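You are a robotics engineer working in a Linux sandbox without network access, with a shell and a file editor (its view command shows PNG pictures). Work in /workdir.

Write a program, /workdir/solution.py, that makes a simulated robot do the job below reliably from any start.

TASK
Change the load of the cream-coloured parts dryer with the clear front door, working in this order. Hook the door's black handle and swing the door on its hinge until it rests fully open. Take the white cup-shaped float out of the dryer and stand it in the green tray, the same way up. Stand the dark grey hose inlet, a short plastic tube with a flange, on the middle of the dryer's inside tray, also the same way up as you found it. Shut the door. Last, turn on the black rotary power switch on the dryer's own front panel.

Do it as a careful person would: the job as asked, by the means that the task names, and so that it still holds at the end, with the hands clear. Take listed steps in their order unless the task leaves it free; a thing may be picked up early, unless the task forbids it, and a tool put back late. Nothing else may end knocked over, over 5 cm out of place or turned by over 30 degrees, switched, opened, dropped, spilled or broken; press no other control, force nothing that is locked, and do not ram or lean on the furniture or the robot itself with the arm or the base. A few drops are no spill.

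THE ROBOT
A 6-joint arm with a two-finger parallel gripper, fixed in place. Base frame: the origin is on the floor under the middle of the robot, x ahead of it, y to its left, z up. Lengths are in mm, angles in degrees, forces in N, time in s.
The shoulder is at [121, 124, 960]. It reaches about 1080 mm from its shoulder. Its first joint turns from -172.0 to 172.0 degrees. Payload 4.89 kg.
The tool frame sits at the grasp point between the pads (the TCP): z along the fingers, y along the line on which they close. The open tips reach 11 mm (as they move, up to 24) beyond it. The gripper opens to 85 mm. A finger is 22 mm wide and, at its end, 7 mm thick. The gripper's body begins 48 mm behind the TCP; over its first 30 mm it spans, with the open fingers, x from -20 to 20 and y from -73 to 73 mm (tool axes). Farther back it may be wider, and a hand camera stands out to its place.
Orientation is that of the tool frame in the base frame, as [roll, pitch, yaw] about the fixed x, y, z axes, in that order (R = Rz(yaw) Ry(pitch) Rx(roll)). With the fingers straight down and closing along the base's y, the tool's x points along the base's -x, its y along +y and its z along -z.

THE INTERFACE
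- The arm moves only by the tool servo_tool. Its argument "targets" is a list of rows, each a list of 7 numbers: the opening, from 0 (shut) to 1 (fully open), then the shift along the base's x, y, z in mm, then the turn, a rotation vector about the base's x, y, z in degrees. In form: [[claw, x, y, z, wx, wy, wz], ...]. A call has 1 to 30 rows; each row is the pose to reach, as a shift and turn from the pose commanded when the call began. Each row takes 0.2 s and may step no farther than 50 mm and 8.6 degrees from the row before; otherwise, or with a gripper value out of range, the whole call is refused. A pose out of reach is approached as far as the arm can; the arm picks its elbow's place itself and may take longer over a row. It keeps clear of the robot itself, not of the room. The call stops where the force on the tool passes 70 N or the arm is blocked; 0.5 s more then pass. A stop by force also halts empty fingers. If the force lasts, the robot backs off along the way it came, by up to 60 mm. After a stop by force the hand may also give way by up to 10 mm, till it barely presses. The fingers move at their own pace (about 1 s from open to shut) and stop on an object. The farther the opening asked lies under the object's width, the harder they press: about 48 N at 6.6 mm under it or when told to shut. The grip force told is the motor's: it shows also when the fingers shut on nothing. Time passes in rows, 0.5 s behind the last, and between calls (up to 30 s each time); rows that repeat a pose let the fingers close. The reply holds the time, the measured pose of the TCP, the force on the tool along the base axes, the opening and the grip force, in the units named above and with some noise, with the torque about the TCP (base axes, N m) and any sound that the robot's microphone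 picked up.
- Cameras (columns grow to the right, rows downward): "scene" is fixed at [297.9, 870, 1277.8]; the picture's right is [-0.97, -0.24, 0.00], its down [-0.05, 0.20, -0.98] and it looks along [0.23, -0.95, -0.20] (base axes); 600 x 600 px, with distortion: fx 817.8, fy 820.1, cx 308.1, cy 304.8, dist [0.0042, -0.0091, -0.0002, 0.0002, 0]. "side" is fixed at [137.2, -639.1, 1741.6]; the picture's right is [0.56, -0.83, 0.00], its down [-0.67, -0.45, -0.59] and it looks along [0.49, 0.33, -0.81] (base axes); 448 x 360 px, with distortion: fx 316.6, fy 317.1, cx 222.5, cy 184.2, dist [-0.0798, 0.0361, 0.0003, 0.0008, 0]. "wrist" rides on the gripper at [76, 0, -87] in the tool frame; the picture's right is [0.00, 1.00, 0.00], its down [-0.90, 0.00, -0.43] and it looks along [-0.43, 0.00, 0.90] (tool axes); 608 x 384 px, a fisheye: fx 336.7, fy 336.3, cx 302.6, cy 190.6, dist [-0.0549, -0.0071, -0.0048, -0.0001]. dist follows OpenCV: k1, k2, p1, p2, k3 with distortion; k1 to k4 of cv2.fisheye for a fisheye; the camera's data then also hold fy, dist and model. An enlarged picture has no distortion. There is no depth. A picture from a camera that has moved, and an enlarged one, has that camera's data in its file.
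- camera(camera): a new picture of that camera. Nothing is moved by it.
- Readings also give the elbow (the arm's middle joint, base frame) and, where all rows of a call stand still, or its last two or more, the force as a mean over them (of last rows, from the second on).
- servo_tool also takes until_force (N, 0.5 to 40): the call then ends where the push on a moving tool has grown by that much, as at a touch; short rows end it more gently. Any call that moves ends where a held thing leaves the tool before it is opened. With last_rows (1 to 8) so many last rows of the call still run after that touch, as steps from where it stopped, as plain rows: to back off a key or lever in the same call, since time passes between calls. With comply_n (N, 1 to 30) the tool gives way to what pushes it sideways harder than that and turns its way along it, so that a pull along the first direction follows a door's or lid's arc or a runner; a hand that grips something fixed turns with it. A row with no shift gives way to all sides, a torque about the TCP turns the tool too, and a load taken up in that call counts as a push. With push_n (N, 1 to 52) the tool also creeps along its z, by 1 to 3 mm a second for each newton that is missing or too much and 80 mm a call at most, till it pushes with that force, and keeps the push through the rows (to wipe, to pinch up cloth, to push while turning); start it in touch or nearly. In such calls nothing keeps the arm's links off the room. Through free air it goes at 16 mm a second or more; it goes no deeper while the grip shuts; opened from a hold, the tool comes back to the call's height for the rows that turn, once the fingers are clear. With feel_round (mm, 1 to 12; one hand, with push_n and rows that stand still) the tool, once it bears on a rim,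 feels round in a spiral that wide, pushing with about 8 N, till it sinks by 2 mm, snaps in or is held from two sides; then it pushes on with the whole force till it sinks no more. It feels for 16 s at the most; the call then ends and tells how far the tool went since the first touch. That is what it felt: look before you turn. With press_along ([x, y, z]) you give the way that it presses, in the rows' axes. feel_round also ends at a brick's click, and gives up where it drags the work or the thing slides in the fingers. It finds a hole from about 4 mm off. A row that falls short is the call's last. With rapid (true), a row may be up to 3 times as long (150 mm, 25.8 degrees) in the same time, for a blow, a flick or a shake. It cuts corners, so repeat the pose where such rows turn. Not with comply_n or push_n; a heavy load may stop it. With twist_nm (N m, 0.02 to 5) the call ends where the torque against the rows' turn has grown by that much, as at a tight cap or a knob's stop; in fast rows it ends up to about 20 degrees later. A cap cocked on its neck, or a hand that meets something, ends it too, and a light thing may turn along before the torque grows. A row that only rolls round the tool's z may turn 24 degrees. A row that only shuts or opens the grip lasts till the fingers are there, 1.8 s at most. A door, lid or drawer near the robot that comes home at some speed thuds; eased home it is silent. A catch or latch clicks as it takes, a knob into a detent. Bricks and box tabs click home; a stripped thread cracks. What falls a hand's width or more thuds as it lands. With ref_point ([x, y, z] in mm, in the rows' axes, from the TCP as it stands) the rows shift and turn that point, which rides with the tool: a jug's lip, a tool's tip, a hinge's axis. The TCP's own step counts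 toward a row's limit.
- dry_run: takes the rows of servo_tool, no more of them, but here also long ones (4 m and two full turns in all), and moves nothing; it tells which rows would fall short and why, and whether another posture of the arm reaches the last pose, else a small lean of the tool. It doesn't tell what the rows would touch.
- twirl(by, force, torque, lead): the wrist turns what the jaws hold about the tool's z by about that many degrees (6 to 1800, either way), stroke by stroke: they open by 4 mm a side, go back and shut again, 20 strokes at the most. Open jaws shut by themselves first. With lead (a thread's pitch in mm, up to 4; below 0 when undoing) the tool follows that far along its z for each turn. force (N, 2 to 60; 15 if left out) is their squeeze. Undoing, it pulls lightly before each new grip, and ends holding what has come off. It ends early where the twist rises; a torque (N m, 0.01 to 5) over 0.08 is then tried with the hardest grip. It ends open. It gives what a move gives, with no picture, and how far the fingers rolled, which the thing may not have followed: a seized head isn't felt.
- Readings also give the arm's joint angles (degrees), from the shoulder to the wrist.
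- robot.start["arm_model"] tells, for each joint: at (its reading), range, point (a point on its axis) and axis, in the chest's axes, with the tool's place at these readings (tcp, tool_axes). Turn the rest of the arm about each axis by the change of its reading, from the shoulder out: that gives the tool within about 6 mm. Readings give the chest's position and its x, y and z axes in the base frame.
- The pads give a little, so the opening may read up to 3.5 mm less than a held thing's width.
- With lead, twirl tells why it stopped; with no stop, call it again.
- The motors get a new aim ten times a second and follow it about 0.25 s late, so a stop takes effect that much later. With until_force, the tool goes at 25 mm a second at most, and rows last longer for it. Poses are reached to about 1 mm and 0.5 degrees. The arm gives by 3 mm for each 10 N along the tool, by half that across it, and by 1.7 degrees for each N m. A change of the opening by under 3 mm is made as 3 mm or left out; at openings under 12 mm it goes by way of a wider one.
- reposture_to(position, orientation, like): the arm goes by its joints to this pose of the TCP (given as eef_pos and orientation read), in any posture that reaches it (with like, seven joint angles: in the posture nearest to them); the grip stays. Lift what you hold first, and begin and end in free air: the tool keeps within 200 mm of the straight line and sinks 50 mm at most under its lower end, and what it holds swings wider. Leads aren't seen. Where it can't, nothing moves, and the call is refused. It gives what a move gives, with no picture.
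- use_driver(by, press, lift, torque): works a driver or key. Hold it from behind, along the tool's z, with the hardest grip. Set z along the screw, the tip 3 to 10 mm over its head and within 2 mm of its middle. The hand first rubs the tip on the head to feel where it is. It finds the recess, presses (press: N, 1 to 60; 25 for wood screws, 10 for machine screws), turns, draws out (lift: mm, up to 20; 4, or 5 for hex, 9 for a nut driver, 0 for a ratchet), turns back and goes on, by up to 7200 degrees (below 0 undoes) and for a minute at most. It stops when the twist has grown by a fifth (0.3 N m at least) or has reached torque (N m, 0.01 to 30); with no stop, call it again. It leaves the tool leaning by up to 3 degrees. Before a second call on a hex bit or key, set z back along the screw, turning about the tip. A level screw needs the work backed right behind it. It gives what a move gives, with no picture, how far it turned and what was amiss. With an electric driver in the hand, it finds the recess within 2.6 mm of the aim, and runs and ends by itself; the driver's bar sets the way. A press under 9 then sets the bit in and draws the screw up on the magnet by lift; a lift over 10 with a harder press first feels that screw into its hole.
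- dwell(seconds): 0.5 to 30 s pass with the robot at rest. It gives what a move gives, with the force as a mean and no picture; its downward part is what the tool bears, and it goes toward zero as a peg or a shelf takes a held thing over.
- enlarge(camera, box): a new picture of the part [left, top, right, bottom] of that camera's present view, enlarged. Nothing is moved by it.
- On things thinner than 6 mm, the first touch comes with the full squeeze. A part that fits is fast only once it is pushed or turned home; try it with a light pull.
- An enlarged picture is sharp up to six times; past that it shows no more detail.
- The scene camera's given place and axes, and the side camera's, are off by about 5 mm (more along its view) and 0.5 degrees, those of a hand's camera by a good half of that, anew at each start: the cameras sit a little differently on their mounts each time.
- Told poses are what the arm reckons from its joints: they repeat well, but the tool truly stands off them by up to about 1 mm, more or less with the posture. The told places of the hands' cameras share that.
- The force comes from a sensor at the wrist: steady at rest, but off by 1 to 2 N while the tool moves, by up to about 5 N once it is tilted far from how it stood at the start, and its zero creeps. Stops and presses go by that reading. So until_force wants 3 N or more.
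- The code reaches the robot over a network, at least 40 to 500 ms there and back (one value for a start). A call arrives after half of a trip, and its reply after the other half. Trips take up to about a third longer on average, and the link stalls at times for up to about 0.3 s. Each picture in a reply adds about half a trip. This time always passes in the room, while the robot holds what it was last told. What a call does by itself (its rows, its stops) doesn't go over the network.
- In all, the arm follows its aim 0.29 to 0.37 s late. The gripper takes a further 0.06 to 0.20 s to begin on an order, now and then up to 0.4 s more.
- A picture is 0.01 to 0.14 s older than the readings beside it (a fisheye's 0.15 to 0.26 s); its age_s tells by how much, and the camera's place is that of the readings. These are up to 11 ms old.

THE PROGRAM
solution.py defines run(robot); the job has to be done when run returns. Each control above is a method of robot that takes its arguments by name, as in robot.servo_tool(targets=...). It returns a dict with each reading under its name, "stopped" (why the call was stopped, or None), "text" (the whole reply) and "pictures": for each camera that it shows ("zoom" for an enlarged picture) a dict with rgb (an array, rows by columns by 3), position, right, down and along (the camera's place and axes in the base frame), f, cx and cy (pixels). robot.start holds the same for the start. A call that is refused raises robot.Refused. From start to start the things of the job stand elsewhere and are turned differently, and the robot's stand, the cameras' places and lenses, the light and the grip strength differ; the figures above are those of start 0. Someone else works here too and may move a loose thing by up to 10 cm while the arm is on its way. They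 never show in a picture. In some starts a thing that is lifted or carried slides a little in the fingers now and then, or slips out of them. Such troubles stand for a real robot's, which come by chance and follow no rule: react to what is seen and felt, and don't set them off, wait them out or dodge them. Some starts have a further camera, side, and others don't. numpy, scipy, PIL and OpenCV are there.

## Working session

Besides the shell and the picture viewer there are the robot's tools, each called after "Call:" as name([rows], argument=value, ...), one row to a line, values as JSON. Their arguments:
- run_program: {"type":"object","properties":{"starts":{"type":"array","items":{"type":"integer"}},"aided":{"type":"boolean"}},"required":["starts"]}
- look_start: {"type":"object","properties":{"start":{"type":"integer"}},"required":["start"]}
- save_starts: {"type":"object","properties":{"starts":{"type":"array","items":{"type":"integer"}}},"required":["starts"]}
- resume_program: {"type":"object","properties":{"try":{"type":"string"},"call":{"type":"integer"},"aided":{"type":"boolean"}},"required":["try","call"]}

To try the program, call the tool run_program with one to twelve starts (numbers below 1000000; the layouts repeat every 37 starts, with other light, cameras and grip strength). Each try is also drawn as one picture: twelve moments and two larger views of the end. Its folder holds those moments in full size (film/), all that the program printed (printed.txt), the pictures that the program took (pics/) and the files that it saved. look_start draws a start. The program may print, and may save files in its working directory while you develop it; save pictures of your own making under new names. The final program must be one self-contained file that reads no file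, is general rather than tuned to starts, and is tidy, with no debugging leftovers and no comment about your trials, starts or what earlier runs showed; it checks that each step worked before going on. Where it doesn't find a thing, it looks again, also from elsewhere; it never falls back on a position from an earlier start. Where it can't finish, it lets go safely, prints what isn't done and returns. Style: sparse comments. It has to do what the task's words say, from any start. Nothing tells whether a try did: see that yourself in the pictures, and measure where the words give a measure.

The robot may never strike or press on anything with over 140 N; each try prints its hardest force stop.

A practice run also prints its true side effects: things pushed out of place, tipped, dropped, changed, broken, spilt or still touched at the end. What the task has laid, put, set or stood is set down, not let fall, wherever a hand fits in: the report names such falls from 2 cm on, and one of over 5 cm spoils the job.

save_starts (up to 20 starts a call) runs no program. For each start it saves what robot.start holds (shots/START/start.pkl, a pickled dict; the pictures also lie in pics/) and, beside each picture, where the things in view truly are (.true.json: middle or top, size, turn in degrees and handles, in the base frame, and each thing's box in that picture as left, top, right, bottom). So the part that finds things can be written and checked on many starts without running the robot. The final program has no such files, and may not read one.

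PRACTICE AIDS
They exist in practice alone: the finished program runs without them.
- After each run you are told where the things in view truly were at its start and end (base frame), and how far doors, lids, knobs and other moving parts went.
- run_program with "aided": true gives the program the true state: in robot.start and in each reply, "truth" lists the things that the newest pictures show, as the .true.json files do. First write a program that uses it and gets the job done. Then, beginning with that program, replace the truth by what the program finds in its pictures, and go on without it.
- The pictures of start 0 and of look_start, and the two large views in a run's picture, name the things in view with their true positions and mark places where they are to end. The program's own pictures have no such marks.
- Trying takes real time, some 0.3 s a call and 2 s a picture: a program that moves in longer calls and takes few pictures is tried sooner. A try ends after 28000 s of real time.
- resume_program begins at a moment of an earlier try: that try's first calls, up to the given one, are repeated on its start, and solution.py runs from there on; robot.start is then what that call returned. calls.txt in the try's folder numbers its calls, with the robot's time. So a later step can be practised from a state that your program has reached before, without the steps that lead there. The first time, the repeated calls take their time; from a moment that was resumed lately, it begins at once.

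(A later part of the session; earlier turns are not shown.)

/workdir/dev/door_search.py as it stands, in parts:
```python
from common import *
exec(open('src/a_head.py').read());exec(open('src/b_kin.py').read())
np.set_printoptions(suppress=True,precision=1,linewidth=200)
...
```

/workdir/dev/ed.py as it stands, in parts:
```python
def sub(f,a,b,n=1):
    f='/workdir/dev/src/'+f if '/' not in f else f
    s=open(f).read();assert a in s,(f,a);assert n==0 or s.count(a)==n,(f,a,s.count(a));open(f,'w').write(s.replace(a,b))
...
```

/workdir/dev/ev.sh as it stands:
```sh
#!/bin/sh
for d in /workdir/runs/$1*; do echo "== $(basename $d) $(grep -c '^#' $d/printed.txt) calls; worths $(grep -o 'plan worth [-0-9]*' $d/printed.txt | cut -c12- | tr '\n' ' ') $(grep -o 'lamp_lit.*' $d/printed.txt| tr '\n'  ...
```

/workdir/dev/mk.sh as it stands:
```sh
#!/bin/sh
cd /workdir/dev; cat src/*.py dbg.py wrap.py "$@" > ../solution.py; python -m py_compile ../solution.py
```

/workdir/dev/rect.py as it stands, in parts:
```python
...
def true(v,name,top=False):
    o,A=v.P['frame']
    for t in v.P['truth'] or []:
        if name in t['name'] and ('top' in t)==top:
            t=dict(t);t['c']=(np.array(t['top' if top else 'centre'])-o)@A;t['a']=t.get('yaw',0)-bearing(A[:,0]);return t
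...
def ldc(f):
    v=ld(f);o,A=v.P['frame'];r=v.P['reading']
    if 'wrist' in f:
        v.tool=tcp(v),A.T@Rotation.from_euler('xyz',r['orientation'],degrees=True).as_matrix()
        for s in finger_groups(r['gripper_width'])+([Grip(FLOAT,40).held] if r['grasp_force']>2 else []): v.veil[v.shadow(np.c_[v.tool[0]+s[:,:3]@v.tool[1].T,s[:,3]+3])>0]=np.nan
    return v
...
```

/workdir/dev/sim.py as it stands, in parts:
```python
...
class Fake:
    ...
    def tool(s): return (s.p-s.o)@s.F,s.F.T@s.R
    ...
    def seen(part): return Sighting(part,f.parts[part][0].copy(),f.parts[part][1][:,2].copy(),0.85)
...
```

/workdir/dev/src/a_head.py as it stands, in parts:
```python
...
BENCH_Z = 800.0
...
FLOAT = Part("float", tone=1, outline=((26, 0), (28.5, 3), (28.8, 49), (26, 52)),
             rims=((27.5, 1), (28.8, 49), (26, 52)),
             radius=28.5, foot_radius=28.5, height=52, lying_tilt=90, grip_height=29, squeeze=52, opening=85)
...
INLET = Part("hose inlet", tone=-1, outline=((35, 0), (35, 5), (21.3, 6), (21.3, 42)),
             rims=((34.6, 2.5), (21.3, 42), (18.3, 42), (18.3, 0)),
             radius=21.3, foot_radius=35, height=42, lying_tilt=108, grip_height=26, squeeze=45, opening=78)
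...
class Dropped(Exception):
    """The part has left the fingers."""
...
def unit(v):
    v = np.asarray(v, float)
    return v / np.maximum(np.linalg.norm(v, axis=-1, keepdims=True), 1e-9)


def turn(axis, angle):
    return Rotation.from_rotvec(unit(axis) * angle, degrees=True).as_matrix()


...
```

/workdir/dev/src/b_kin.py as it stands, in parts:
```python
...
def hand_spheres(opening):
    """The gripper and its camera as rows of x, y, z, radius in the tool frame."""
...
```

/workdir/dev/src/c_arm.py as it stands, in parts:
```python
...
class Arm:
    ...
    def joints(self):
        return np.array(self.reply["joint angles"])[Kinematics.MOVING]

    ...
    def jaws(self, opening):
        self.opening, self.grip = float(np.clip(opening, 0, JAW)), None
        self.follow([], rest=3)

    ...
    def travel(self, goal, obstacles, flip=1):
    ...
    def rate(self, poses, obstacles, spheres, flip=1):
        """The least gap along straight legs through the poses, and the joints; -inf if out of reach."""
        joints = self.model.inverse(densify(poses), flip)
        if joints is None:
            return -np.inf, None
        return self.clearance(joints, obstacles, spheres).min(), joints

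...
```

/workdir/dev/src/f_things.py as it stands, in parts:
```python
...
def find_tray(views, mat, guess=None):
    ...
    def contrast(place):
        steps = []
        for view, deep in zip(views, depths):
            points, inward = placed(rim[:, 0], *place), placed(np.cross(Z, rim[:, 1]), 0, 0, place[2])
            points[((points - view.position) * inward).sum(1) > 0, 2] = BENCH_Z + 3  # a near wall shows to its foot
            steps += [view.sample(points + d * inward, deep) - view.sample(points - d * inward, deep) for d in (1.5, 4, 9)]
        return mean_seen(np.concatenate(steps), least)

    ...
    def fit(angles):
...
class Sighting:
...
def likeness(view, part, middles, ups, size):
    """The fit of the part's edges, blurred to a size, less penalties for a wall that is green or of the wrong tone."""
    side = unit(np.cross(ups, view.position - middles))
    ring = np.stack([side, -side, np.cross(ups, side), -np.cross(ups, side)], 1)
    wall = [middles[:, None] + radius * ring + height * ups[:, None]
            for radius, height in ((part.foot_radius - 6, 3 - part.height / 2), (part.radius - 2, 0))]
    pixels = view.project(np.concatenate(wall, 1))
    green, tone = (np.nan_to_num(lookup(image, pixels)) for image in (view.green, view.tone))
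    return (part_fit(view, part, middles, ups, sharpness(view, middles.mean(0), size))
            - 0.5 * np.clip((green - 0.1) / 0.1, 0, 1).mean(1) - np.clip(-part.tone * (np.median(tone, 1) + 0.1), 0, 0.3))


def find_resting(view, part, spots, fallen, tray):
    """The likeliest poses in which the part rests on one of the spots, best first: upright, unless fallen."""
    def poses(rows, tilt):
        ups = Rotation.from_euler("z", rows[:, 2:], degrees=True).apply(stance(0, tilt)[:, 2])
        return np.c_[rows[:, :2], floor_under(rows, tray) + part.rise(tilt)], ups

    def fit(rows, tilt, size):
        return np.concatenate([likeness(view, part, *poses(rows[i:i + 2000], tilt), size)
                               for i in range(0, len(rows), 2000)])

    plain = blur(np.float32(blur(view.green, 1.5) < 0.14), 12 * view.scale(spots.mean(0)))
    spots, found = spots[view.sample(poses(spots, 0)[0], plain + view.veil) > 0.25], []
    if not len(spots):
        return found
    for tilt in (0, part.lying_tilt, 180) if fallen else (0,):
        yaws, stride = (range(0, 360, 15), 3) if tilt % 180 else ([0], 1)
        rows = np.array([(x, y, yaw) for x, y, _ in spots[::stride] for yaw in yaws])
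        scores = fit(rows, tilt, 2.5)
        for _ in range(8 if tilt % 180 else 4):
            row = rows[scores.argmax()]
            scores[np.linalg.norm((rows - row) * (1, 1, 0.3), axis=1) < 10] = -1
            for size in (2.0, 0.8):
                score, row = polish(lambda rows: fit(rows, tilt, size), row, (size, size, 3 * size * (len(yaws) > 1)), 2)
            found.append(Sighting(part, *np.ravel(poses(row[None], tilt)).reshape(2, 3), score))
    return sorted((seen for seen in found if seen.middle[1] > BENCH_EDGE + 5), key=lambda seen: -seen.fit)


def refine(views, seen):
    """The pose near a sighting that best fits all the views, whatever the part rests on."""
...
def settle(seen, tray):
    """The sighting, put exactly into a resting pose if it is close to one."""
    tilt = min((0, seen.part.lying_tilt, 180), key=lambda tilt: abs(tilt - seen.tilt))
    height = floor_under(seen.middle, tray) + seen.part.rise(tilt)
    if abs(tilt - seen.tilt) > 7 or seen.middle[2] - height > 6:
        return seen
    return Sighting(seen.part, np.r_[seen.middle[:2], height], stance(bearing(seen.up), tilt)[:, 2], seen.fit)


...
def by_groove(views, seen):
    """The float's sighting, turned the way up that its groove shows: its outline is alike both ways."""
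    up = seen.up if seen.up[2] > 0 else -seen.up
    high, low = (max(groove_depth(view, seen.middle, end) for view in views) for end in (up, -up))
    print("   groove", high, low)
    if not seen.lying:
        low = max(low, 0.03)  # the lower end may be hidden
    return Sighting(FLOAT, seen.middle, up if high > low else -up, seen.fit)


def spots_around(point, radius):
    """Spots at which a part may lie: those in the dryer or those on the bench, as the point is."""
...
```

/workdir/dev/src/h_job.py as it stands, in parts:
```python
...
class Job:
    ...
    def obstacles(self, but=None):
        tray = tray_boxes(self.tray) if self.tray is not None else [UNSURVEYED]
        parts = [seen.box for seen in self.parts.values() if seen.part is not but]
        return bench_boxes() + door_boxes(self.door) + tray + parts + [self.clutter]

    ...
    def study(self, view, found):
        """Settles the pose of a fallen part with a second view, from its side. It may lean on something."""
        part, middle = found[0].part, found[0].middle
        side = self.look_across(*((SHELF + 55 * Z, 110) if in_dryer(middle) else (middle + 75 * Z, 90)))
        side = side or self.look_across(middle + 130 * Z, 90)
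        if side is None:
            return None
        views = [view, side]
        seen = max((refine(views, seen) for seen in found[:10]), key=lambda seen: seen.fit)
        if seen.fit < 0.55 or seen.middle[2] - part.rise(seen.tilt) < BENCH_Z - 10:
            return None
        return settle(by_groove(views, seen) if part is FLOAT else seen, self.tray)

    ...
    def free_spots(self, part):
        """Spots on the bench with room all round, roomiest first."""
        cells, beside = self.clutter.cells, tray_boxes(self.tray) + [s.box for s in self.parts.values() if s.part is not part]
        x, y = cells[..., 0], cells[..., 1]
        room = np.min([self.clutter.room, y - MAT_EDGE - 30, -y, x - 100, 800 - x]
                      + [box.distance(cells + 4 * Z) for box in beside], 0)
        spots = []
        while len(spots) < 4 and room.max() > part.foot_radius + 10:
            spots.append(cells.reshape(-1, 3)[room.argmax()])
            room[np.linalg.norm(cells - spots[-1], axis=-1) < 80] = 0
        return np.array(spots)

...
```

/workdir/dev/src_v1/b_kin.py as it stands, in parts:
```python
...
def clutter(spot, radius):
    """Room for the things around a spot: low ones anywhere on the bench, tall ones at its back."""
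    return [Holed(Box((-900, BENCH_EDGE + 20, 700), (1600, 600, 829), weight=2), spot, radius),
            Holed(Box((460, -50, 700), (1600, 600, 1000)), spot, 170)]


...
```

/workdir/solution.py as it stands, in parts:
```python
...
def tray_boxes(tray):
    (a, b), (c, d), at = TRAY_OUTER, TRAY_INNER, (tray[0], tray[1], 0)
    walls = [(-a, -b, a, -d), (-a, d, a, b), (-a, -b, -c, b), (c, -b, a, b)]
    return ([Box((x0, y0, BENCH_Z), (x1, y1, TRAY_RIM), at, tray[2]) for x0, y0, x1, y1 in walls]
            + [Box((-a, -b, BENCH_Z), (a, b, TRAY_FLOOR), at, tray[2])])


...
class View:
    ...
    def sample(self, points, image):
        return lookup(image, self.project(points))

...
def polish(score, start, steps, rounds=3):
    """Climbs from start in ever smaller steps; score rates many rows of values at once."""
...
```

```bash
cd /workdir/dev; ./ev.sh 021; cat > tip.py <<'E'
_sd=_Job.set_down
def _tip(s,goal):
    arm=s.arm;part=arm.grip.part;done=s.__dict__.setdefault('tipped',set())
    if part in done: return _sd(s,goal)
    done.add(part);tcp,axes=arm.pose
    if part is INLET: tcp=np.r_[s.free_spots(part)[0][:2],911]
    sign=-np.sign(arm.joints[5]);best=None
    for z in(890,905,925,950):
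        for a in(150,120):
            pose=np.r_[tcp[:2],z],axes@turn(Z,sign*a)
            if best is None and arm.rate([pose],s.obstacles(),np.r_[arm.spheres,hand_spheres(85)])[0]>12: best=pose
    if best is None: return _sd(s,goal)
    arm.travel(best,s.obstacles());arm.jaws(85);print('>> TIPPED',part.name,best[0]);raise Dropped()
_Job.set_down=_tip
E
./mk.sh tip.py; sed -i 's/raised|Stopped/TIPPED|raised|Stopped/' ev.sh
```

```text
== 021_start14 143 calls; worths 7 19 22  lamp_lit True 
== 021_start24 125 calls; worths 20 20  lamp_lit True 
== 021_start31 123 calls; worths 19 22  lamp_lit True 
== 021_start8 123 calls; worths 17 22  lamp_lit True 
```

Call:
run_program(starts=[2,11,13,20], aided=true)

```text
start 2: the program ran to its end; ended at 728 s after 286 calls; force stops 0; side effects: unwelded float was let fall 4 cm into its place; picture: runs/022_start2/film.png
truly, at the start (base frame, mm): parts dryer door middle [753.0, -335.0, 968.0], turned to 0.0 degrees (shut 0.0, open 110.0); unwelded float middle [832.0, -380.0, 888.0], turned 133.0 degrees; washing bench good tray top [540.0, -314.0, 808.0], turned 109.0 degrees; hose inlet middle [417.0, -468.0, 821.0], turned -52.0 degrees; parts dryer tray top [827.0, -403.0, 862.0], turned -135.0 degrees; parts dryer power switch middle [622.0, -461.0, 936.0], turned to 0.0 degrees (shut 0.0, open 90.0); dirty mould backing plate middle [297.0, -523.0, 813.0], turned -135.0 degrees; clean mould backing plate middle [156.0, -665.0, 813.0], turned -135.0 degrees
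truly, at the end (base frame, mm): parts dryer door middle [753.0, -335.0, 968.0], turned to -0.0 degrees (shut 0.0, open 110.0); unwelded float middle [540.0, -314.0, 834.0], turned 43.0 degrees; washing bench good tray top [541.0, -314.0, 808.0], turned 109.0 degrees; hose inlet middle [828.0, -404.0, 883.0], turned -169.0 degrees; parts dryer tray top [827.0, -403.0, 862.0], turned -135.0 degrees; parts dryer power switch middle [622.0, -461.0, 936.0], turned to 89.8 degrees (shut 0.0, open 90.0); washing bench good tray middle [541.0, -314.0, 825.0], turned 109.0 degrees; parts dryer start button middle [572.0, -517.0, 936.0], slid to -0.0 (shut 0.0, open 4.0); wet washed fan shell middle [628.0, -136.0, 809.0], turned -133.0 degrees; dirty mould backing plate middle [297.0, -523.0, 813.0], turned -135.0 degrees; wet washed fan shell middle [702.0, -62.0, 809.0], turned -133.0 degrees
truly, parts that move: parts dryer door turns from 0 (shut) to 110 (open) degrees: 0 at the start, 0 to 110 on the way, -0 at the end; parts dryer power switch turns from 0 (shut) to 90 (open) degrees: 0 at the start, 0 to 89.8 on the way, 89.8 at the end; parts dryer start button slides from 0 (shut) to 4 (open) mm: -0 at the start, -0 to -0 on the way, -0 at the end; ultrasonic bath start button slides from 0 (shut) to 4 (open) mm: -0 at the start, -0 to -0 on the way, -0 at the end; ultrasonic bath power switch turns from 0 (shut) to 90 (open) degrees: -0 at the start, -0 to -0 on the way, -0 at the end; washing bench left drawer slides from 0 (shut) to 360 (open) mm: 0 at the start, 0 to 0 on the way, 0 at the end; parts dryer fan turns from 0 (shut) to 360 (open) degrees: 0 at the start, 0 to 0 on the way, 0 at the end; washing bench right drawer slides from 0 (shut) to 360 (open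) mm: 0 at the start, 0 to 0 on the way, 0 at the end

start 11: the program ran to its end; ended at 547 s after 222 calls; force stops 0; side effects: none; picture: runs/022_start11/film.png
truly, at the start (base frame, mm): parts dryer door middle [718.0, -300.0, 968.0], turned to 0.0 degrees (shut 0.0, open 110.0); unwelded float middle [813.0, -369.0, 888.0], turned -102.0 degrees; washing bench good tray top [349.0, -468.0, 808.0], turned -136.0 degrees; hose inlet middle [232.0, -569.0, 821.0], turned 50.0 degrees; parts dryer tray top [792.0, -368.0, 862.0], turned -135.0 degrees; parts dryer power switch middle [587.0, -425.0, 936.0], turned to 0.0 degrees (shut 0.0, open 90.0); wet washed fan shell middle [528.0, -165.0, 809.0], turned -133.0 degrees; wet washed fan shell middle [454.0, -239.0, 809.0], turned -133.0 degrees
truly, at the end (base frame, mm): parts dryer door middle [718.0, -300.0, 968.0], turned to 0.0 degrees (shut 0.0, open 110.0); unwelded float middle [346.0, -461.0, 834.0], turned 54.0 degrees; washing bench good tray top [350.0, -468.0, 808.0], turned -136.0 degrees; hose inlet middle [793.0, -369.0, 883.0], turned -50.0 degrees; parts dryer tray top [792.0, -368.0, 862.0], turned -135.0 degrees; parts dryer power switch middle [587.0, -425.0, 936.0], turned to 90.0 degrees (shut 0.0, open 90.0); wet washed fan shell middle [453.0, -239.0, 809.0], turned -133.0 degrees; parts dryer start button middle [537.0, -482.0, 936.0], slid to -0.0 (shut 0.0, open 4.0); wet washed fan shell middle [527.0, -163.0, 809.0], turned -133.0 degrees; washing bench good tray middle [350.0, -468.0, 825.0], turned -136.0 degrees
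truly, parts that move: parts dryer door turns from 0 (shut) to 110 (open) degrees: 0 at the start, 0 to 110 on the way, 0 at the end; parts dryer power switch turns from 0 (shut) to 90 (open) degrees: 0 at the start, 0 to 90 on the way, 90 at the end; parts dryer start button slides from 0 (shut) to 4 (open) mm: -0 at the start, -0 to -0 on the way, -0 at the end; parts dryer fan turns from 0 (shut) to 360 (open) degrees: 0 at the start, 0 to 0 on the way, 0 at the end; ultrasonic bath start button slides from 0 (shut) to 4 (open) mm: -0 at the start, -0 to -0 on the way, -0 at the end; ultrasonic bath power switch turns from 0 (shut) to 90 (open) degrees: -0 at the start, -0 to -0 on the way, -0 at the end; washing bench left drawer slides from 0 (shut) to 360 (open) mm: 0 at the start, 0 to 0 on the way, 0 at the end; washing bench right drawer slides from 0 (shut) to 360 (open) mm: 0 at the start, 0 to 0 on the way, 0 at the end

start 13: the program ran to its end; ended at 566 s after 245 calls; force stops 0; side effects: none; picture: runs/022_start13/film.png
truly, at the start (base frame, mm): parts dryer door middle [718.0, -371.0, 968.0], turned to 0.0 degrees (shut 0.0, open 110.0); unwelded float middle [815.0, -445.0, 888.0], turned -177.0 degrees; washing bench good tray top [447.0, -407.0, 808.0], turned 34.0 degrees; hose inlet middle [345.0, -552.0, 821.0], turned 141.0 degrees; parts dryer tray top [792.0, -438.0, 862.0], turned -135.0 degrees; parts dryer power switch middle [587.0, -496.0, 936.0], turned to 0.0 degrees (shut 0.0, open 90.0); parts dryer start button middle [537.0, -553.0, 936.0], slid to -0.0 (shut 0.0, open 4.0); washing bench good tray middle [447.0, -407.0, 825.0], turned 34.0 degrees; wet washed fan shell middle [549.0, -215.0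, 809.0], turned -133.0 degrees; wet washed fan shell middle [623.0, -141.0, 809.0], turned -133.0 degrees
truly, at the end (base frame, mm): parts dryer door middle [718.0, -371.0, 968.0], turned to -0.0 degrees (shut 0.0, open 110.0); unwelded float middle [447.0, -407.0, 834.0], turned 0.0 degrees; washing bench good tray top [447.0, -408.0, 808.0], turned 34.0 degrees; hose inlet middle [792.0, -440.0, 883.0], turned 105.0 degrees; parts dryer tray top [792.0, -438.0, 862.0], turned -135.0 degrees; parts dryer power switch middle [587.0, -496.0, 936.0], turned to 90.0 degrees (shut 0.0, open 90.0); washing bench good tray middle [447.0, -408.0, 825.0], turned 34.0 degrees; parts dryer start button middle [537.0, -553.0, 936.0], slid to -0.0 (shut 0.0, open 4.0); wet washed fan shell middle [547.0, -213.0, 809.0], turned -131.0 degrees; wet washed fan shell middle [623.0, -141.0, 809.0], turned -133.0 degrees; dirty mould backing plate middle [218.0, -602.0, 813.0], turned -135.0 degrees
truly, parts that move: parts dryer door turns from 0 (shut) to 110 (open) degrees: 0 at the start, 0 to 110 on the way, -0 at the end; parts dryer power switch turns from 0 (shut) to 90 (open) degrees: 0 at the start, 0 to 90 on the way, 90 at the end; parts dryer start button slides from 0 (shut) to 4 (open) mm: -0 at the start, -0 to -0 on the way, -0 at the end; parts dryer fan turns from 0 (shut) to 360 (open) degrees: 0 at the start, 0 to 0 on the way, 0 at the end; ultrasonic bath start button slides from 0 (shut) to 4 (open) mm: -0 at the start, -0 to -0 on the way, -0 at the end; ultrasonic bath power switch turns from 0 (shut) to 90 (open) degrees: -0 at the start, -0 to -0 on the way, -0 at the end; washing bench left drawer slides from 0 (shut) to 360 (open) mm: 0 at the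 start, 0 to 0 on the way, 0 at the end; washing bench right drawer slides from 0 (shut) to 360 (open) mm: 0 at the start, 0 to 0 on the way, 0 at the end

start 20: the program ran to its end; ended at 674 s after 288 calls; force stops 0; side effects: none; picture: runs/022_start20/film.png
truly, at the start (base frame, mm): parts dryer door middle [789.0, -371.0, 968.0], turned to 0.0 degrees (shut 0.0, open 110.0); unwelded float middle [880.0, -427.0, 888.0], turned 63.0 degrees; washing bench good tray top [571.0, -308.0, 808.0], turned 167.0 degrees; hose inlet middle [441.0, -444.0, 821.0], turned 169.0 degrees; parts dryer tray top [863.0, -438.0, 862.0], turned -135.0 degrees; parts dryer power switch middle [658.0, -496.0, 936.0], turned to 0.0 degrees (shut 0.0, open 90.0); wet washed fan shell middle [689.0, -146.0, 809.0], turned -133.0 degrees; wet washed fan shell middle [763.0, -71.0, 809.0], turned -133.0 degrees
truly, at the end (base frame, mm): parts dryer door middle [789.0, -371.0, 968.0], turned to -0.0 degrees (shut 0.0, open 110.0); unwelded float middle [558.0, -303.0, 834.0], turned -116.0 degrees; washing bench good tray top [572.0, -306.0, 808.0], turned 167.0 degrees; hose inlet middle [863.0, -438.0, 883.0], turned -26.0 degrees; parts dryer tray top [863.0, -438.0, 862.0], turned -135.0 degrees; parts dryer power switch middle [658.0, -496.0, 936.0], turned to 89.8 degrees (shut 0.0, open 90.0); washing bench good tray middle [572.0, -306.0, 825.0], turned 167.0 degrees; parts dryer start button middle [608.0, -553.0, 936.0], slid to -0.0 (shut 0.0, open 4.0); dirty mould backing plate middle [358.0, -533.0, 813.0], turned -135.0 degrees; wet washed fan shell middle [689.0, -146.0, 809.0], turned -133.0 degrees; wet washed fan shell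 middle [763.0, -71.0, 809.0], turned -133.0 degrees
truly, parts that move: parts dryer door turns from 0 (shut) to 110 (open) degrees: 0 at the start, 0 to 110 on the way, -0 at the end; parts dryer power switch turns from 0 (shut) to 90 (open) degrees: 0 at the start, 0 to 89.8 on the way, 89.8 at the end; parts dryer start button slides from 0 (shut) to 4 (open) mm: -0 at the start, -0 to -0 on the way, -0 at the end; parts dryer fan turns from 0 (shut) to 360 (open) degrees: 0 at the start, 0 to 0 on the way, 0 at the end; ultrasonic bath start button slides from 0 (shut) to 4 (open) mm: -0 at the start, -0 to -0 on the way, -0 at the end; ultrasonic bath power switch turns from 0 (shut) to 90 (open) degrees: -0 at the start, -0 to -0 on the way, -0 at the end; washing bench left drawer slides from 0 (shut) to 360 (open) mm: 0 at the start, 0 to 0 on the way, 0 at the end
```

```bash
cd /workdir/dev; for d in ../runs/022*; do echo == $d; grep -E "TIPPED|raised|Stopped|study|groove|take False|inspect None|Error|>> plan|track" $d/printed.txt | cut -c1-150; done
```

```text
== ../runs/022_start11
>> plan worth 16 grip 38,0.0 from h110 w15 to [ 524.2 -136.8  834. ] up [0. 0. 1.] h90 w11 way 2 (10.1s)
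  . track [125.6 119.6 888. ] 0.80
  . track [125.6 120.  888. ] 0.71
>> TIPPED float [ 524.1 -143.8  890. ]
   groove 0.0730290412902832 -0.003583559623131385
>> study float [ 524.  -105.2  832.8] tilt 8 yaw -112 fit 0.91  TRUE [ 522.8 -107.6  834. ] tilt 0 (3.3s)
>> plan worth 21 grip 60,0.0 from h84 w15 to [ 524.2 -136.8  834. ] up [0. 0. 1.] h80 w16 way 2 (0.5s)
  . track [ 524.8 -104.5  832.8] 0.92
  . track [ 523.6 -105.2  832.8] 0.92
  . track [ 522.8 -143.9  834. ] 0.93
>> plan worth 17 grip 42,0.0 from h170 w15 to [140. 106. 883.] up [0. 0. 1.] h110 w14 way 4 (1.7s)
  . track [ 679. -148.  821.] 0.86
  . track [ 679. -148.  821.] 0.85
>> TIPPED hose inlet [228. -96. 890.]
>> study hose inlet [ 248.8 -165.   828.3] tilt 108 yaw 72 fit 0.75  TRUE [ 249.4 -164.5  828. ] tilt 108 (4.0s)
>> plan worth 19 grip -15,180 from h-24 w13 to [236.  -96.  828.3] up [ 1.   0.  -0.3] h180 w17 way 2 (4.0s)
  . track [ 249.6 -163.9  828.3] 0.82
  . track [ 248.8 -164.6  828.3] 0.77
  . track [233.  -96.4 828.3] 0.87
>> study hose inlet [233.7 -96.  828.3] tilt 108 yaw 2 fit 0.60  TRUE [234.3 -95.9 825. ] tilt 106 (4.1s)
>> plan worth 19 grip 45,180 from h174 w14 to [228. -96. 821.] up [0. 0. 1.] h150 w16 way 2 (0.5s)
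  . track [236.  -97.5 828.3] 0.60
  . track [235.2 -96.3 828.3] 0.77
  . track [225.8 -95.6 821. ] 0.91
>> plan worth 22 grip 42,0.0 from h80 w16 to [140. 106. 883.] up [0. 0. 1.] h85 w16 way 2 (0.3s)
  . track [223.  -95.3 821. ] 0.87
  . track [223.  -95.3 821. ] 0.81
  . track [139.6 103.8 883. ] 0.79
== ../runs/022_start13
>> plan worth 15 grip 38,0.0 from h110 w16 to [ 362.2 -159.   834. ] up [0. 0. 1.] h90 w10 way 2 (8.3s)
  . track [128.6 125.  888. ] 0.83
  . track [128.6 124.6 888. ] 0.75
>> TIPPED float [ 362.4 -165.8  890. ]
   groove -0.005784933383648212 -0.003944195233858549
>> study float [ 375.2 -121.   831.1] tilt 167 yaw 62 fit 0.93  TRUE [ 373.2 -124.   834. ] tilt 0 (3.8s)
>> plan worth 6 grip -55,180 from h85 w4 to [644.  -68.  828.8] up [1. 0. 0.] h0 w10 way 4 (14.3s)
  . track [ 374.8 -121.4  831.1] 0.95
  . track [ 374.4 -121.4  831.1] 0.96
  . track [647.8 -63.9 828.8] 0.69
   groove 0.3400887709397536 -0.0010753411513108474
>> study float [646.2 -62.8 828.8] tilt 90 yaw -179 fit 0.79  TRUE [648.  -62.7 829. ] tilt 90 (3.3s)
>> plan worth 20 grip 55,180 from h1 w16 to [184. -84. 826.] up [0. 0. 1.] h70 w16 way 4 (1.5s)
  . track [646.2 -62.8 828.8] 0.81
  . track [646.9 -63.2 828.8] 0.70
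  . track [187.8 -75.  826. ] 0.76
>> plan worth 22 grip 60,0.0 from h40 w17 to [ 361.8 -159.2  834. ] up [0. 0. 1.] h60 w16 way 2 (0.7s)
  . track [187.6 -73.4 826. ] 0.91
  . track [188.3 -73.4 826. ] 0.86
  . track [ 362.1 -160.8  834. ] 0.87
>> plan worth 21 grip 42,0.0 from h140 w16 to [140. 106. 883.] up [0. 0. 1.] h105 w15 way 2 (0.4s)
  . track [ 536.4 -130.   821. ] 0.86
  . track [ 536.7 -129.2  821. ] 0.82
>> TIPPED hose inlet [184. -84. 890.]
>> study hose inlet [ 209.6 -161.1  828.3] tilt 108 yaw 97 fit 0.67  TRUE [ 209.3 -160.1  825. ] tilt 106 (4.7s)
>> plan worth 18 grip 0,90 from h-83 w13 to [576.  -92.  828.3] up [ 0.5 -0.8 -0.3] h120 w13 way 2 (3.4s)
  . track [ 209.9 -160.   828.3] 0.43
  . track [ 212.9 -160.3  828.3] 0.54
>> bring raised Dropped()
>> study hose inlet [479.6  -1.2 821. ] tilt 0 yaw 0 fit 0.81  TRUE [480.2  -0.5 821. ] tilt 0 (3.7s)
>> plan worth 20 grip 42,0.0 from h160 w15 to [140. 106. 883.] up [0. 0. 1.] h105 w15 way 2 (0.3s)
  . track [480.4  -0.4 821. ] 0.84
  . track [480.7  -1.2 821. ] 0.77
  . track [141.9 104.9 883. ] 0.81
== ../runs/022_start2
>> plan worth 21 grip 42,0.0 from h115 w16 to [ 282.  -159.5  834. ] up [0. 0. 1.] h150 w15 way 2 (1.3s)
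  . track [120.   92.1 888. ] 0.77
  . track [120.   91.7 888. ] 0.81
>> TIPPED float [ 287.6 -162.7  890. ]
   groove 0.2501531564272367 -0.004509724103487455
>> study float [ 258.9 -156.4  836.8] tilt 81 yaw 140 fit 0.77  TRUE [ 259.8 -159.5  837. ] tilt 90 (4.0s)
>> plan worth 18 grip 35,0 from h-40 w13 to [720. -72. 826.] up [0. 0. 1.] h90 w16 way 4 (1.8s)
  . track [ 262.2 -160.2  836.8] 0.63
  . track [ 261.9 -159.8  836.8] 0.48
  . track [720.4 -78.4 826. ] 0.90
>> plan worth 22 grip 60,0.0 from h80 w17 to [ 280. -160.  834.] up [0. 0. 1.] h130 w16 way 2 (0.5s)
  . track [720.  -78.2 826. ] 0.90
  . track [720.4 -78.2 826. ] 0.86
  . track [ 281.1 -161.1  834. ] 0.93
>> plan worth 20 grip 42,0.0 from h90 w16 to [140. 106. 883.] up [0. 0. 1.] h110 w14 way 2 (0.3s)
  . track [ 475.8 -138.2  821. ] 0.86
  . track [ 475.8 -138.2  821. ] 0.88
>> TIPPED hose inlet [ 460. -184.  890.]
>> study hose inlet [ 485.  -261.8  828.3] tilt 108 yaw 108 fit 0.69  TRUE [ 484.2 -261.6  825. ] tilt 106 (4.1s)
>> plan worth 23 grip -15,0 from h-72 w17 to [ 460.  -184.   828.3] up [-0.5 -0.8 -0.3] h60 w16 way 2 (6.1s)
  . track [ 485.  -262.2  828.3] 0.58
  . track [ 483.9 -259.2  828.3] 0.67
  . track [ 460.4 -185.1  828.3] 0.58
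>> study hose inlet [ 460.8 -182.8  828.3] tilt 108 yaw -119 fit 0.64  TRUE [ 460.7 -183.1  825. ] tilt 106 (4.1s)
>> plan worth 19 grip 45,180 from h68 w13 to [ 464. -180.  821.] up [0. 0. 1.] h110 w16 way 2 (0.4s)
  . track [ 460.  -185.1  828.3] 0.68
>> take False (0.2s)
>> study hose inlet [ 459.8 -184.6  828.3] tilt 108 yaw -118 fit 0.64  TRUE [ 460.7 -183.1  825. ] tilt 106 (3.8s)
>> plan worth 19 grip 45,180 from h70 w13 to [ 464. -180.  821.] up [0. 0. 1.] h110 w16 way 2 (0.4s)
  . track [ 460.2 -185.4  828.3] 0.71
>> take False (0.2s)
>> study hose inlet [ 459.8 -184.   828.3] tilt 108 yaw -119 fit 0.65  TRUE [ 460.7 -183.1  825. ] tilt 106 (4.2s)
>> plan worth 19 grip 35,0 from h61 w14 to [ 464. -180.  821.] up [0. 0. 1.] h140 w16 way 2 (0.5s)
  . track [ 458.7 -189.3  828.3] 0.73
  . track [ 455.  -172.9  821. ] 0.83
>> plan worth 20 grip 42,0.0 from h100 w16 to [140. 106. 883.] up [0. 0. 1.] h110 w14 way 2 (0.3s)
  . track [ 455.  -172.2  821. ] 0.86
  . track [ 455.  -172.6  821. ] 0.89
  . track [139.6 104.9 883. ] 0.84
== ../runs/022_start20
>> plan worth 20 grip 42,0.0 from h85 w16 to [ 261.1 -203.7  834. ] up [0. 0. 1.] h20 w15 way 2 (1.0s)
  . track [120.2 110.9 888. ] 0.78
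  . track [120.2 110.2 888. ] 0.80
>> TIPPED float [ 255.3 -205.4  890. ]
   groove 0.19137239456176758 -0.0035443672767052283
>> study float [ 250.4 -251.   836.8] tilt 90 yaw 138 fit 0.65  TRUE [ 250.9 -252.   837. ] tilt 90 (4.5s)
>> plan worth 0 grip 0,0 from h-132 w-2 to [388.  -84.  828.8] up [-0.5 -0.9  0. ] h-120 w16 way 4 (9.0s)
  . track [ 250.8 -251.4  836.8] 0.82
  . track [ 251.6 -252.1  836.8] 0.75
  . track [389.9 -88.1 828.8] 0.81
   groove -0.0019072385934682994 0.2452996327326848
>> study float [389.8 -87.8 828.8] tilt 90 yaw -121 fit 0.88  TRUE [390.8 -86.3 829. ] tilt 90 (3.5s)
>> plan worth 20 grip 35,180 from h59 w16 to [388. -84. 826.] up [0. 0. 1.] h170 w15 way 2 (1.2s)
  . track [389.8 -88.6 828.8] 0.88
  . track [389.8 -87.4 828.8] 0.83
  . track [392.1 -84.  826. ] 0.86
>> plan worth 22 grip 60,0.0 from h60 w16 to [ 258.6 -205.4  834. ] up [0. 0. 1.] h70 w16 way 2 (0.3s)
  . track [389.2 -83.8 826. ] 0.90
  . track [387.7 -83.4 826. ] 0.86
  . track [ 259.7 -205.4  834. ] 0.93
>> plan worth 20 grip 42,0.0 from h120 w16 to [140. 106. 883.] up [0. 0. 1.] h110 w14 way 2 (0.3s)
  . track [ 439.7 -189.4  821. ] 0.84
  . track [ 440.8 -189.1  821. ] 0.85
>> TIPPED hose inlet [ 416. -104.  890.]
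>> study hose inlet [ 408.4 -232.7  828.3] tilt 108 yaw 124 fit 0.70  TRUE [ 409.4 -232.7  825. ] tilt 106 (4.1s)
>> plan worth 17 grip 0,270 from h-86 w12 to [ 412.  -100.   828.3] up [-0.  -1.  -0.3] h90 w13 way 2 (4.0s)
  . track [ 407.3 -232.7  828.3] 0.62
  . track [ 418.2 -224.4  828.3] 0.51
>> take False (0.4s)
>> study hose inlet [ 409.4 -233.   828.3] tilt 108 yaw 121 fit 0.69  TRUE [ 409.4 -232.7  825. ] tilt 106 (5.5s)
>> plan worth 17 grip 0,90 from h-88 w12 to [ 416.  -104.   828.3] up [ 0.8 -0.5 -0.3] h150 w13 way 2 (4.5s)
  . track [ 410.9 -230.   828.3] 0.61
  . track [ 414.5 -105.5  828.3] 0.48
>> study hose inlet [ 414.2 -104.   828.3] tilt 108 yaw -26 fit 0.59  TRUE [ 414.1 -105.5  825. ] tilt 106 (4.2s)
>> plan worth 18 grip 35,180 from h154 w15 to [ 420. -104.  821.] up [0. 0. 1.] h90 w13 way 2 (0.6s)
  . track [ 414.9 -107.   828.3] 0.59
  . track [ 416.4 -107.   828.3] 0.56
  . track [ 420.4 -105.9  821. ] 0.88
>> plan worth 20 grip 42,0.0 from h90 w16 to [140. 106. 883.] up [0. 0. 1.] h110 w14 way 2 (0.3s)
  . track [ 419.6 -101.   821. ] 0.85
  . track [ 418.1 -100.2  821. ] 0.80
  . track [139.6 104.5 883. ] 0.82
```

```bash
cd /workdir/dev; grep -v '^ *$' ../runs/022_start2/printed.txt | grep -v "^#.*\(dwell\|camera\)" | awk '/plan worth 22/{p=1} p' | grep -v '^     ' | sed -n '4,22p' | cut -c1-190; cat > t_two.py <<'E'
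from rect import *
for R in sys.argv[1:]:
  fs=sorted(glob.glob(R+'/p*wrist.pkl'));V=[ldc(f) for f in fs]
  for f,v,w in zip(fs,V,V[1:]):
    p,q=(np.degrees(np.arcsin(-u.tool[1][2,2])) for u in(v,w));t=v.tool[0]
    if abs(p-65)>2 or abs(t[2]-960)>3 or abs(q-30)>2: continue
    tr=true(v,'good tray',True);tray=np.array([*tr['c'][:2],tr['a']]) if tr else np.array([2000,0,0.])
    spot=np.r_[t[:2]+95*unit(v.tool[1][:2,2]),800];out=f[14:-10]
    for part,name in((INLET,'hose inlet'),(FLOAT,'float')):
        T=true(v,name);sp=spots_around(spot,200)
        if T: sp=sp[np.linalg.norm((sp-T['c'])[:,:2],axis=1)>70]
        r=find_resting(v,part,sp,True,tray)
        if r and r[0].fit>0.35:
            s=max((refine([v,w],s) for s in r[:5]),key=lambda s:s.fit);out+=f' | {name[:5]} {r[0].fit:.2f} -> {s.fit:.2f} {s.middle.round()} t{s.tilt:.0f}'
    print(out,flush=True)
E
export OMP_NUM_THREADS=1; (python t_two.py /workdir/runs/022_start{2,11} > a.txt & python t_two.py /workdir/runs/022_start{13,20} /workdir/runs/019_start{32,7} > b.txt; wait); cat a.txt b.txt
```

```text
#92 servo 20 {'until_force': 6} t 237.4 [720.6 -82.2 836.4] F [0.1 1.3 0.3] M [-0.23, -0.04, 0.01] w 85.2 0.2 q [-88, 36, 105, 166, 74, 151]  
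  . track [720.4 -78.2 826. ] 0.86
#95 servo 3  t 241.2 [720.6 -82.3 836.6] F [-0.1  1.2  0.3] M [-0.23, -0.04, 0.01] w 56.8 17.7 q [-88, 36, 105, 166, 74, 151]  
>> take True (0.3s)
#96 servo 7  t 243.5 [720.1 -82.5 910.2] F [-0.1  1.2 -0.5] M [-0.16, -0.07, -0.03] w 56.8 17.5 q [-88, 28, 103, 157, 74, 151]  
#97 servo 24  t 249.2 [ 282.4 -163.2  911.4] F [-0.4  0.6  0.5] M [-0.13, -0.06, 0.04] w 56.8 17.9 q [-57, 12, 125, 157, 66, 132]  
  . find_tray [ 280.  -160.8   63.4]
>> follow_tray True (0.1s)
>> bring Stop(worth=np.float64(15.683739846820407), pose=(array([ 282.8, -163.3,  844.4]), array([[-0.6,  0.8, -0.3],
#100 servo 1  t 252.1 [ 283.4 -163.6  911.4] F [-0.2  0.8 -0.1] M [-0.13, -0.02, 0.04] w 56.8 17.5 q [-57, 12, 125, 157, 67, 132]  
#101 servo 11 {'until_force': 5} t 255.2 [ 282.4 -163.6  858.4] F [-0.3  0.3 -0.1] M [-0.07, -0.01, 0.05] w 56.8 17.2 q [-57, 19, 128, 167, 67, 132]  
#102 servo 14 {'until_force': 4} t 258.4 [ 282.4 -163.1  844.4] F [-0.4  0.6  1. ] M [-0.16, -0.06, 0.04] w 56.8 17.7 q [-57, 21, 128, 168, 66, 132] stopped in row 13: the force on the tool 
#103 servo 3  t 260.3 [ 282.3 -163.   844.4] F [-0.4  0.5  0.7] M [-0.14, -0.03, 0.05] w 71.6 0.1 q [-57, 21, 128, 168, 66, 132]  
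#104 servo 10  t 263.2 [ 302.1 -185.3  931.1] F [-0.4  0.8 -0.3] M [-0.09, -0.02, 0.04] w 71.6 0.0 q [-60, 6, 128, 152, 65, 129]  
  . track [ 281.1 -161.1  834. ] 0.93
#107 servo 30  t 271.9 [ 275.3 -219.3 1014.3] F [ 0.1  0.9 -0.2] M [-0.14, 0.01, 0.02] w 71.6 0.1 q [-50, -5, 123, 140, 83, -52]  
#108 servo 20  t 276.8 [ 263.8 -254.6 1080.3] F [-0.1  1.1 -0.4] M [-0.16, -0.06, -0.03] w 71.6 0.1 q [-42, -12, 120, 132, 96, -168]  
  . find_tray [ 280.  -160.8   63.4]
>> locate_tray [ 280.  -160.8   63.4] (0.8s)
022_start2/p056 | hose  0.41 -> 0.16 [ 111. -227.  824.] t18 | float 0.46 -> 0.50 [  82. -226.  789.] t86
022_start2/p136 | float 0.44 -> 0.46 [ 643. -187.  802.] t108
022_start2/p163 | float 0.59 -> 0.36 [ 622. -192.  815.] t109
022_start2/p183 | float 0.56 -> 0.38 [ 641. -174.  804.] t89
022_start2/p203 | float 0.58 -> 0.38 [ 634. -174.  818.] t52
022_start11/p056
022_start11/p108 | hose  0.46 -> 0.23 [ 180. -232.  838.] t98 | float 0.46 -> 0.48 [ 275. -230.  814.] t172
022_start11/p134 | hose  0.40 -> 0.34 [ 297. -236.  825.] t113 | float 0.53 -> 0.61 [ 278. -224.  809.] t161
022_start13/p056 | float 0.53 -> 0.28 [ 523. -131.  836.] t63
022_start13/p083 | float 0.47 -> 0.31 [ 678. -188.  835.] t108
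022_start13/p162 | float 0.52 -> 0.52 [  51. -231.  805.] t94
022_start13/p182
022_start20/p056 | float 0.53 -> 0.44 [  54. -232.  802.] t94
022_start20/p082 | float 0.53 -> 0.42 [ 540. -187.  822.] t121
022_start20/p160 | float 0.64 -> 0.43 [ 534. -171.  809.] t106
022_start20/p179 | float 0.47 -> 0.34 [ 587. -190.  816.] t111
022_start20/p203 | float 0.56 -> 0.43 [ 606. -174.  801.] t96
019_start32/p080 | float 0.61 -> 0.54 [ 322. -228.  799.] t133
019_start32/p086 | hose  0.43 -> 0.33 [ 454. -216.  819.] t120 | float 0.55 -> 0.48 [ 445. -214.  809.] t86
019_start32/p106 | float 0.53 -> 0.44 [ 333. -229.  802.] t110
019_start32/p112 | float 0.52 -> 0.41 [ 431. -218.  800.] t169
019_start32/p132 | hose  0.42 -> 0.22 [ 343. -200.  829.] t108
019_start7/p086 | hose  0.45 -> 0.28 [ 274. -253.  837.] t109 | float 0.55 -> 0.47 [ 279. -239.  818.] t109
019_start7/p092 | hose  0.48 -> 0.26 [ 391. -209.  815.] t111 | float 0.62 -> 0.53 [ 294. -222.  815.] t118
```

```bash
cd /workdir/dev; python - <<'E'
from ed import *
def s(f,a,b):
    if a in open('src/'+f).read(): sub(f,a,b)
s('f_things.py','''    print("   groove", high, low)
''','')
s('f_things.py','abs(tilt - seen.tilt) > 7 or','abs(tilt - seen.tilt) > 14 or')
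s('h_job.py','if seen.fit < 0.55 or seen.middle[2]','if seen.fit < 0.5 or seen.middle[2]')
E
cat > fin.sh <<'E'
#!/bin/sh
cd /workdir/dev; cat src/*.py > ../solution.py; python - <<'P'
import ast,re,collections
src=open('/workdir/solution.py').read();t=ast.parse(src);words=collections.Counter(re.findall(r'\w+',src))
names=[n.name for n in ast.walk(t) if isinstance(n,(ast.FunctionDef,ast.ClassDef))]+[n.id for n in ast.walk(t) if isinstance(n,ast.Name) and isinstance(n.ctx,ast.Store)]
print('unused',sorted({n for n in names if words[n]<2}),'prints',src.count('print('),'lines',src.count('\n'),'longest',max(map(len,src.split('\n'))),'truth' in src)
for f in ast.walk(t):
    if isinstance(f,ast.FunctionDef):
        L={n.id for n in ast.walk(f) if isinstance(n,ast.Name) and isinstance(n.ctx,ast.Load)};S={n.id for n in ast.walk(f) if isinstance(n,ast.Name) and isinstance(n.ctx,ast.Store)}|{a.arg for a in f.args.args}
        if S-L-{'_','self'}: print(f.name,S-L-{'_','self'})
for i,l in enumerate(src.split('\n')):
    if len(l)>120: print(i+1,len(l),l[:70])
P
E
chmod +x fin.sh; ./fin.sh; ls ../runs | tail -2
```

```text
unused [] prints 1 lines 1584 longest 126 False
41 123 SURVEY = [np.array([x, y, BENCH_Z]) for x, y in ((480, -165), (700, -1
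742 123             steps += [view.sample(points + d * inward, deep) - view.sa
874 122             - 0.5 * np.clip((green - 0.1) / 0.1, 0, 1).mean(1) - np.cl
899 121                 score, row = polish(lambda rows: fit(rows, tilt, size)
1433 126         cells, beside = self.clutter.cells, tray_boxes(self.tray) + [s
022_start2
022_start20
```

```bash
cd /workdir/dev; python - <<'E'
from ed import *
def s(f,a,b):
    if a in open('src/'+f).read(): sub(f,a,b)
    else: print('skip',a[:40])
s('a_head.py','''SURVEY = [np.array([x, y, BENCH_Z]) for x, y in (''','''SURVEY = [np.array([x, y, BENCH_Z])
          for x, y in (''')
s('f_things.py','''view.sample(points - d * inward, deep) for d in (1.5, 4, 9)]''','''view.sample(points - d * inward, deep)
                      for d in (1.5, 4, 9)]''')
s('f_things.py','''.mean(1) - np.clip(-part.tone''','''.mean(1)
            - np.clip(-part.tone''')
s('f_things.py','''                score, row = polish(lambda rows: fit(rows, tilt, size), row, (size, size, 3 * size * (len(yaws) > 1)), 2)
''','''                steps = size, size, 3 * size * (len(yaws) > 1)
                score, row = polish(lambda rows: fit(rows, tilt, size), row, steps, 2)
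''')
s('h_job.py','''        cells, beside = self.clutter.cells, tray_boxes(self.tray) + [s.box for s in self.parts.values() if s.part is not part]
''','''        cells = self.clutter.cells
        beside = tray_boxes(self.tray) + [seen.box for seen in self.parts.values() if seen.part is not part]
''')
E
./fin.sh; OMP_NUM_THREADS=1 python sim.py viL [7] [3]; cp ../solution.py final_a.py
```

```text
unused [] prints 1 lines 1589 longest 120 False
3/7 foot[ 397. -672.] ok calls 187 11s w[21, 20, 23, 20, 20]  ['drop hose  [169.  64.] t180 y-54 tray-148'] 
viL 1 of 1
```

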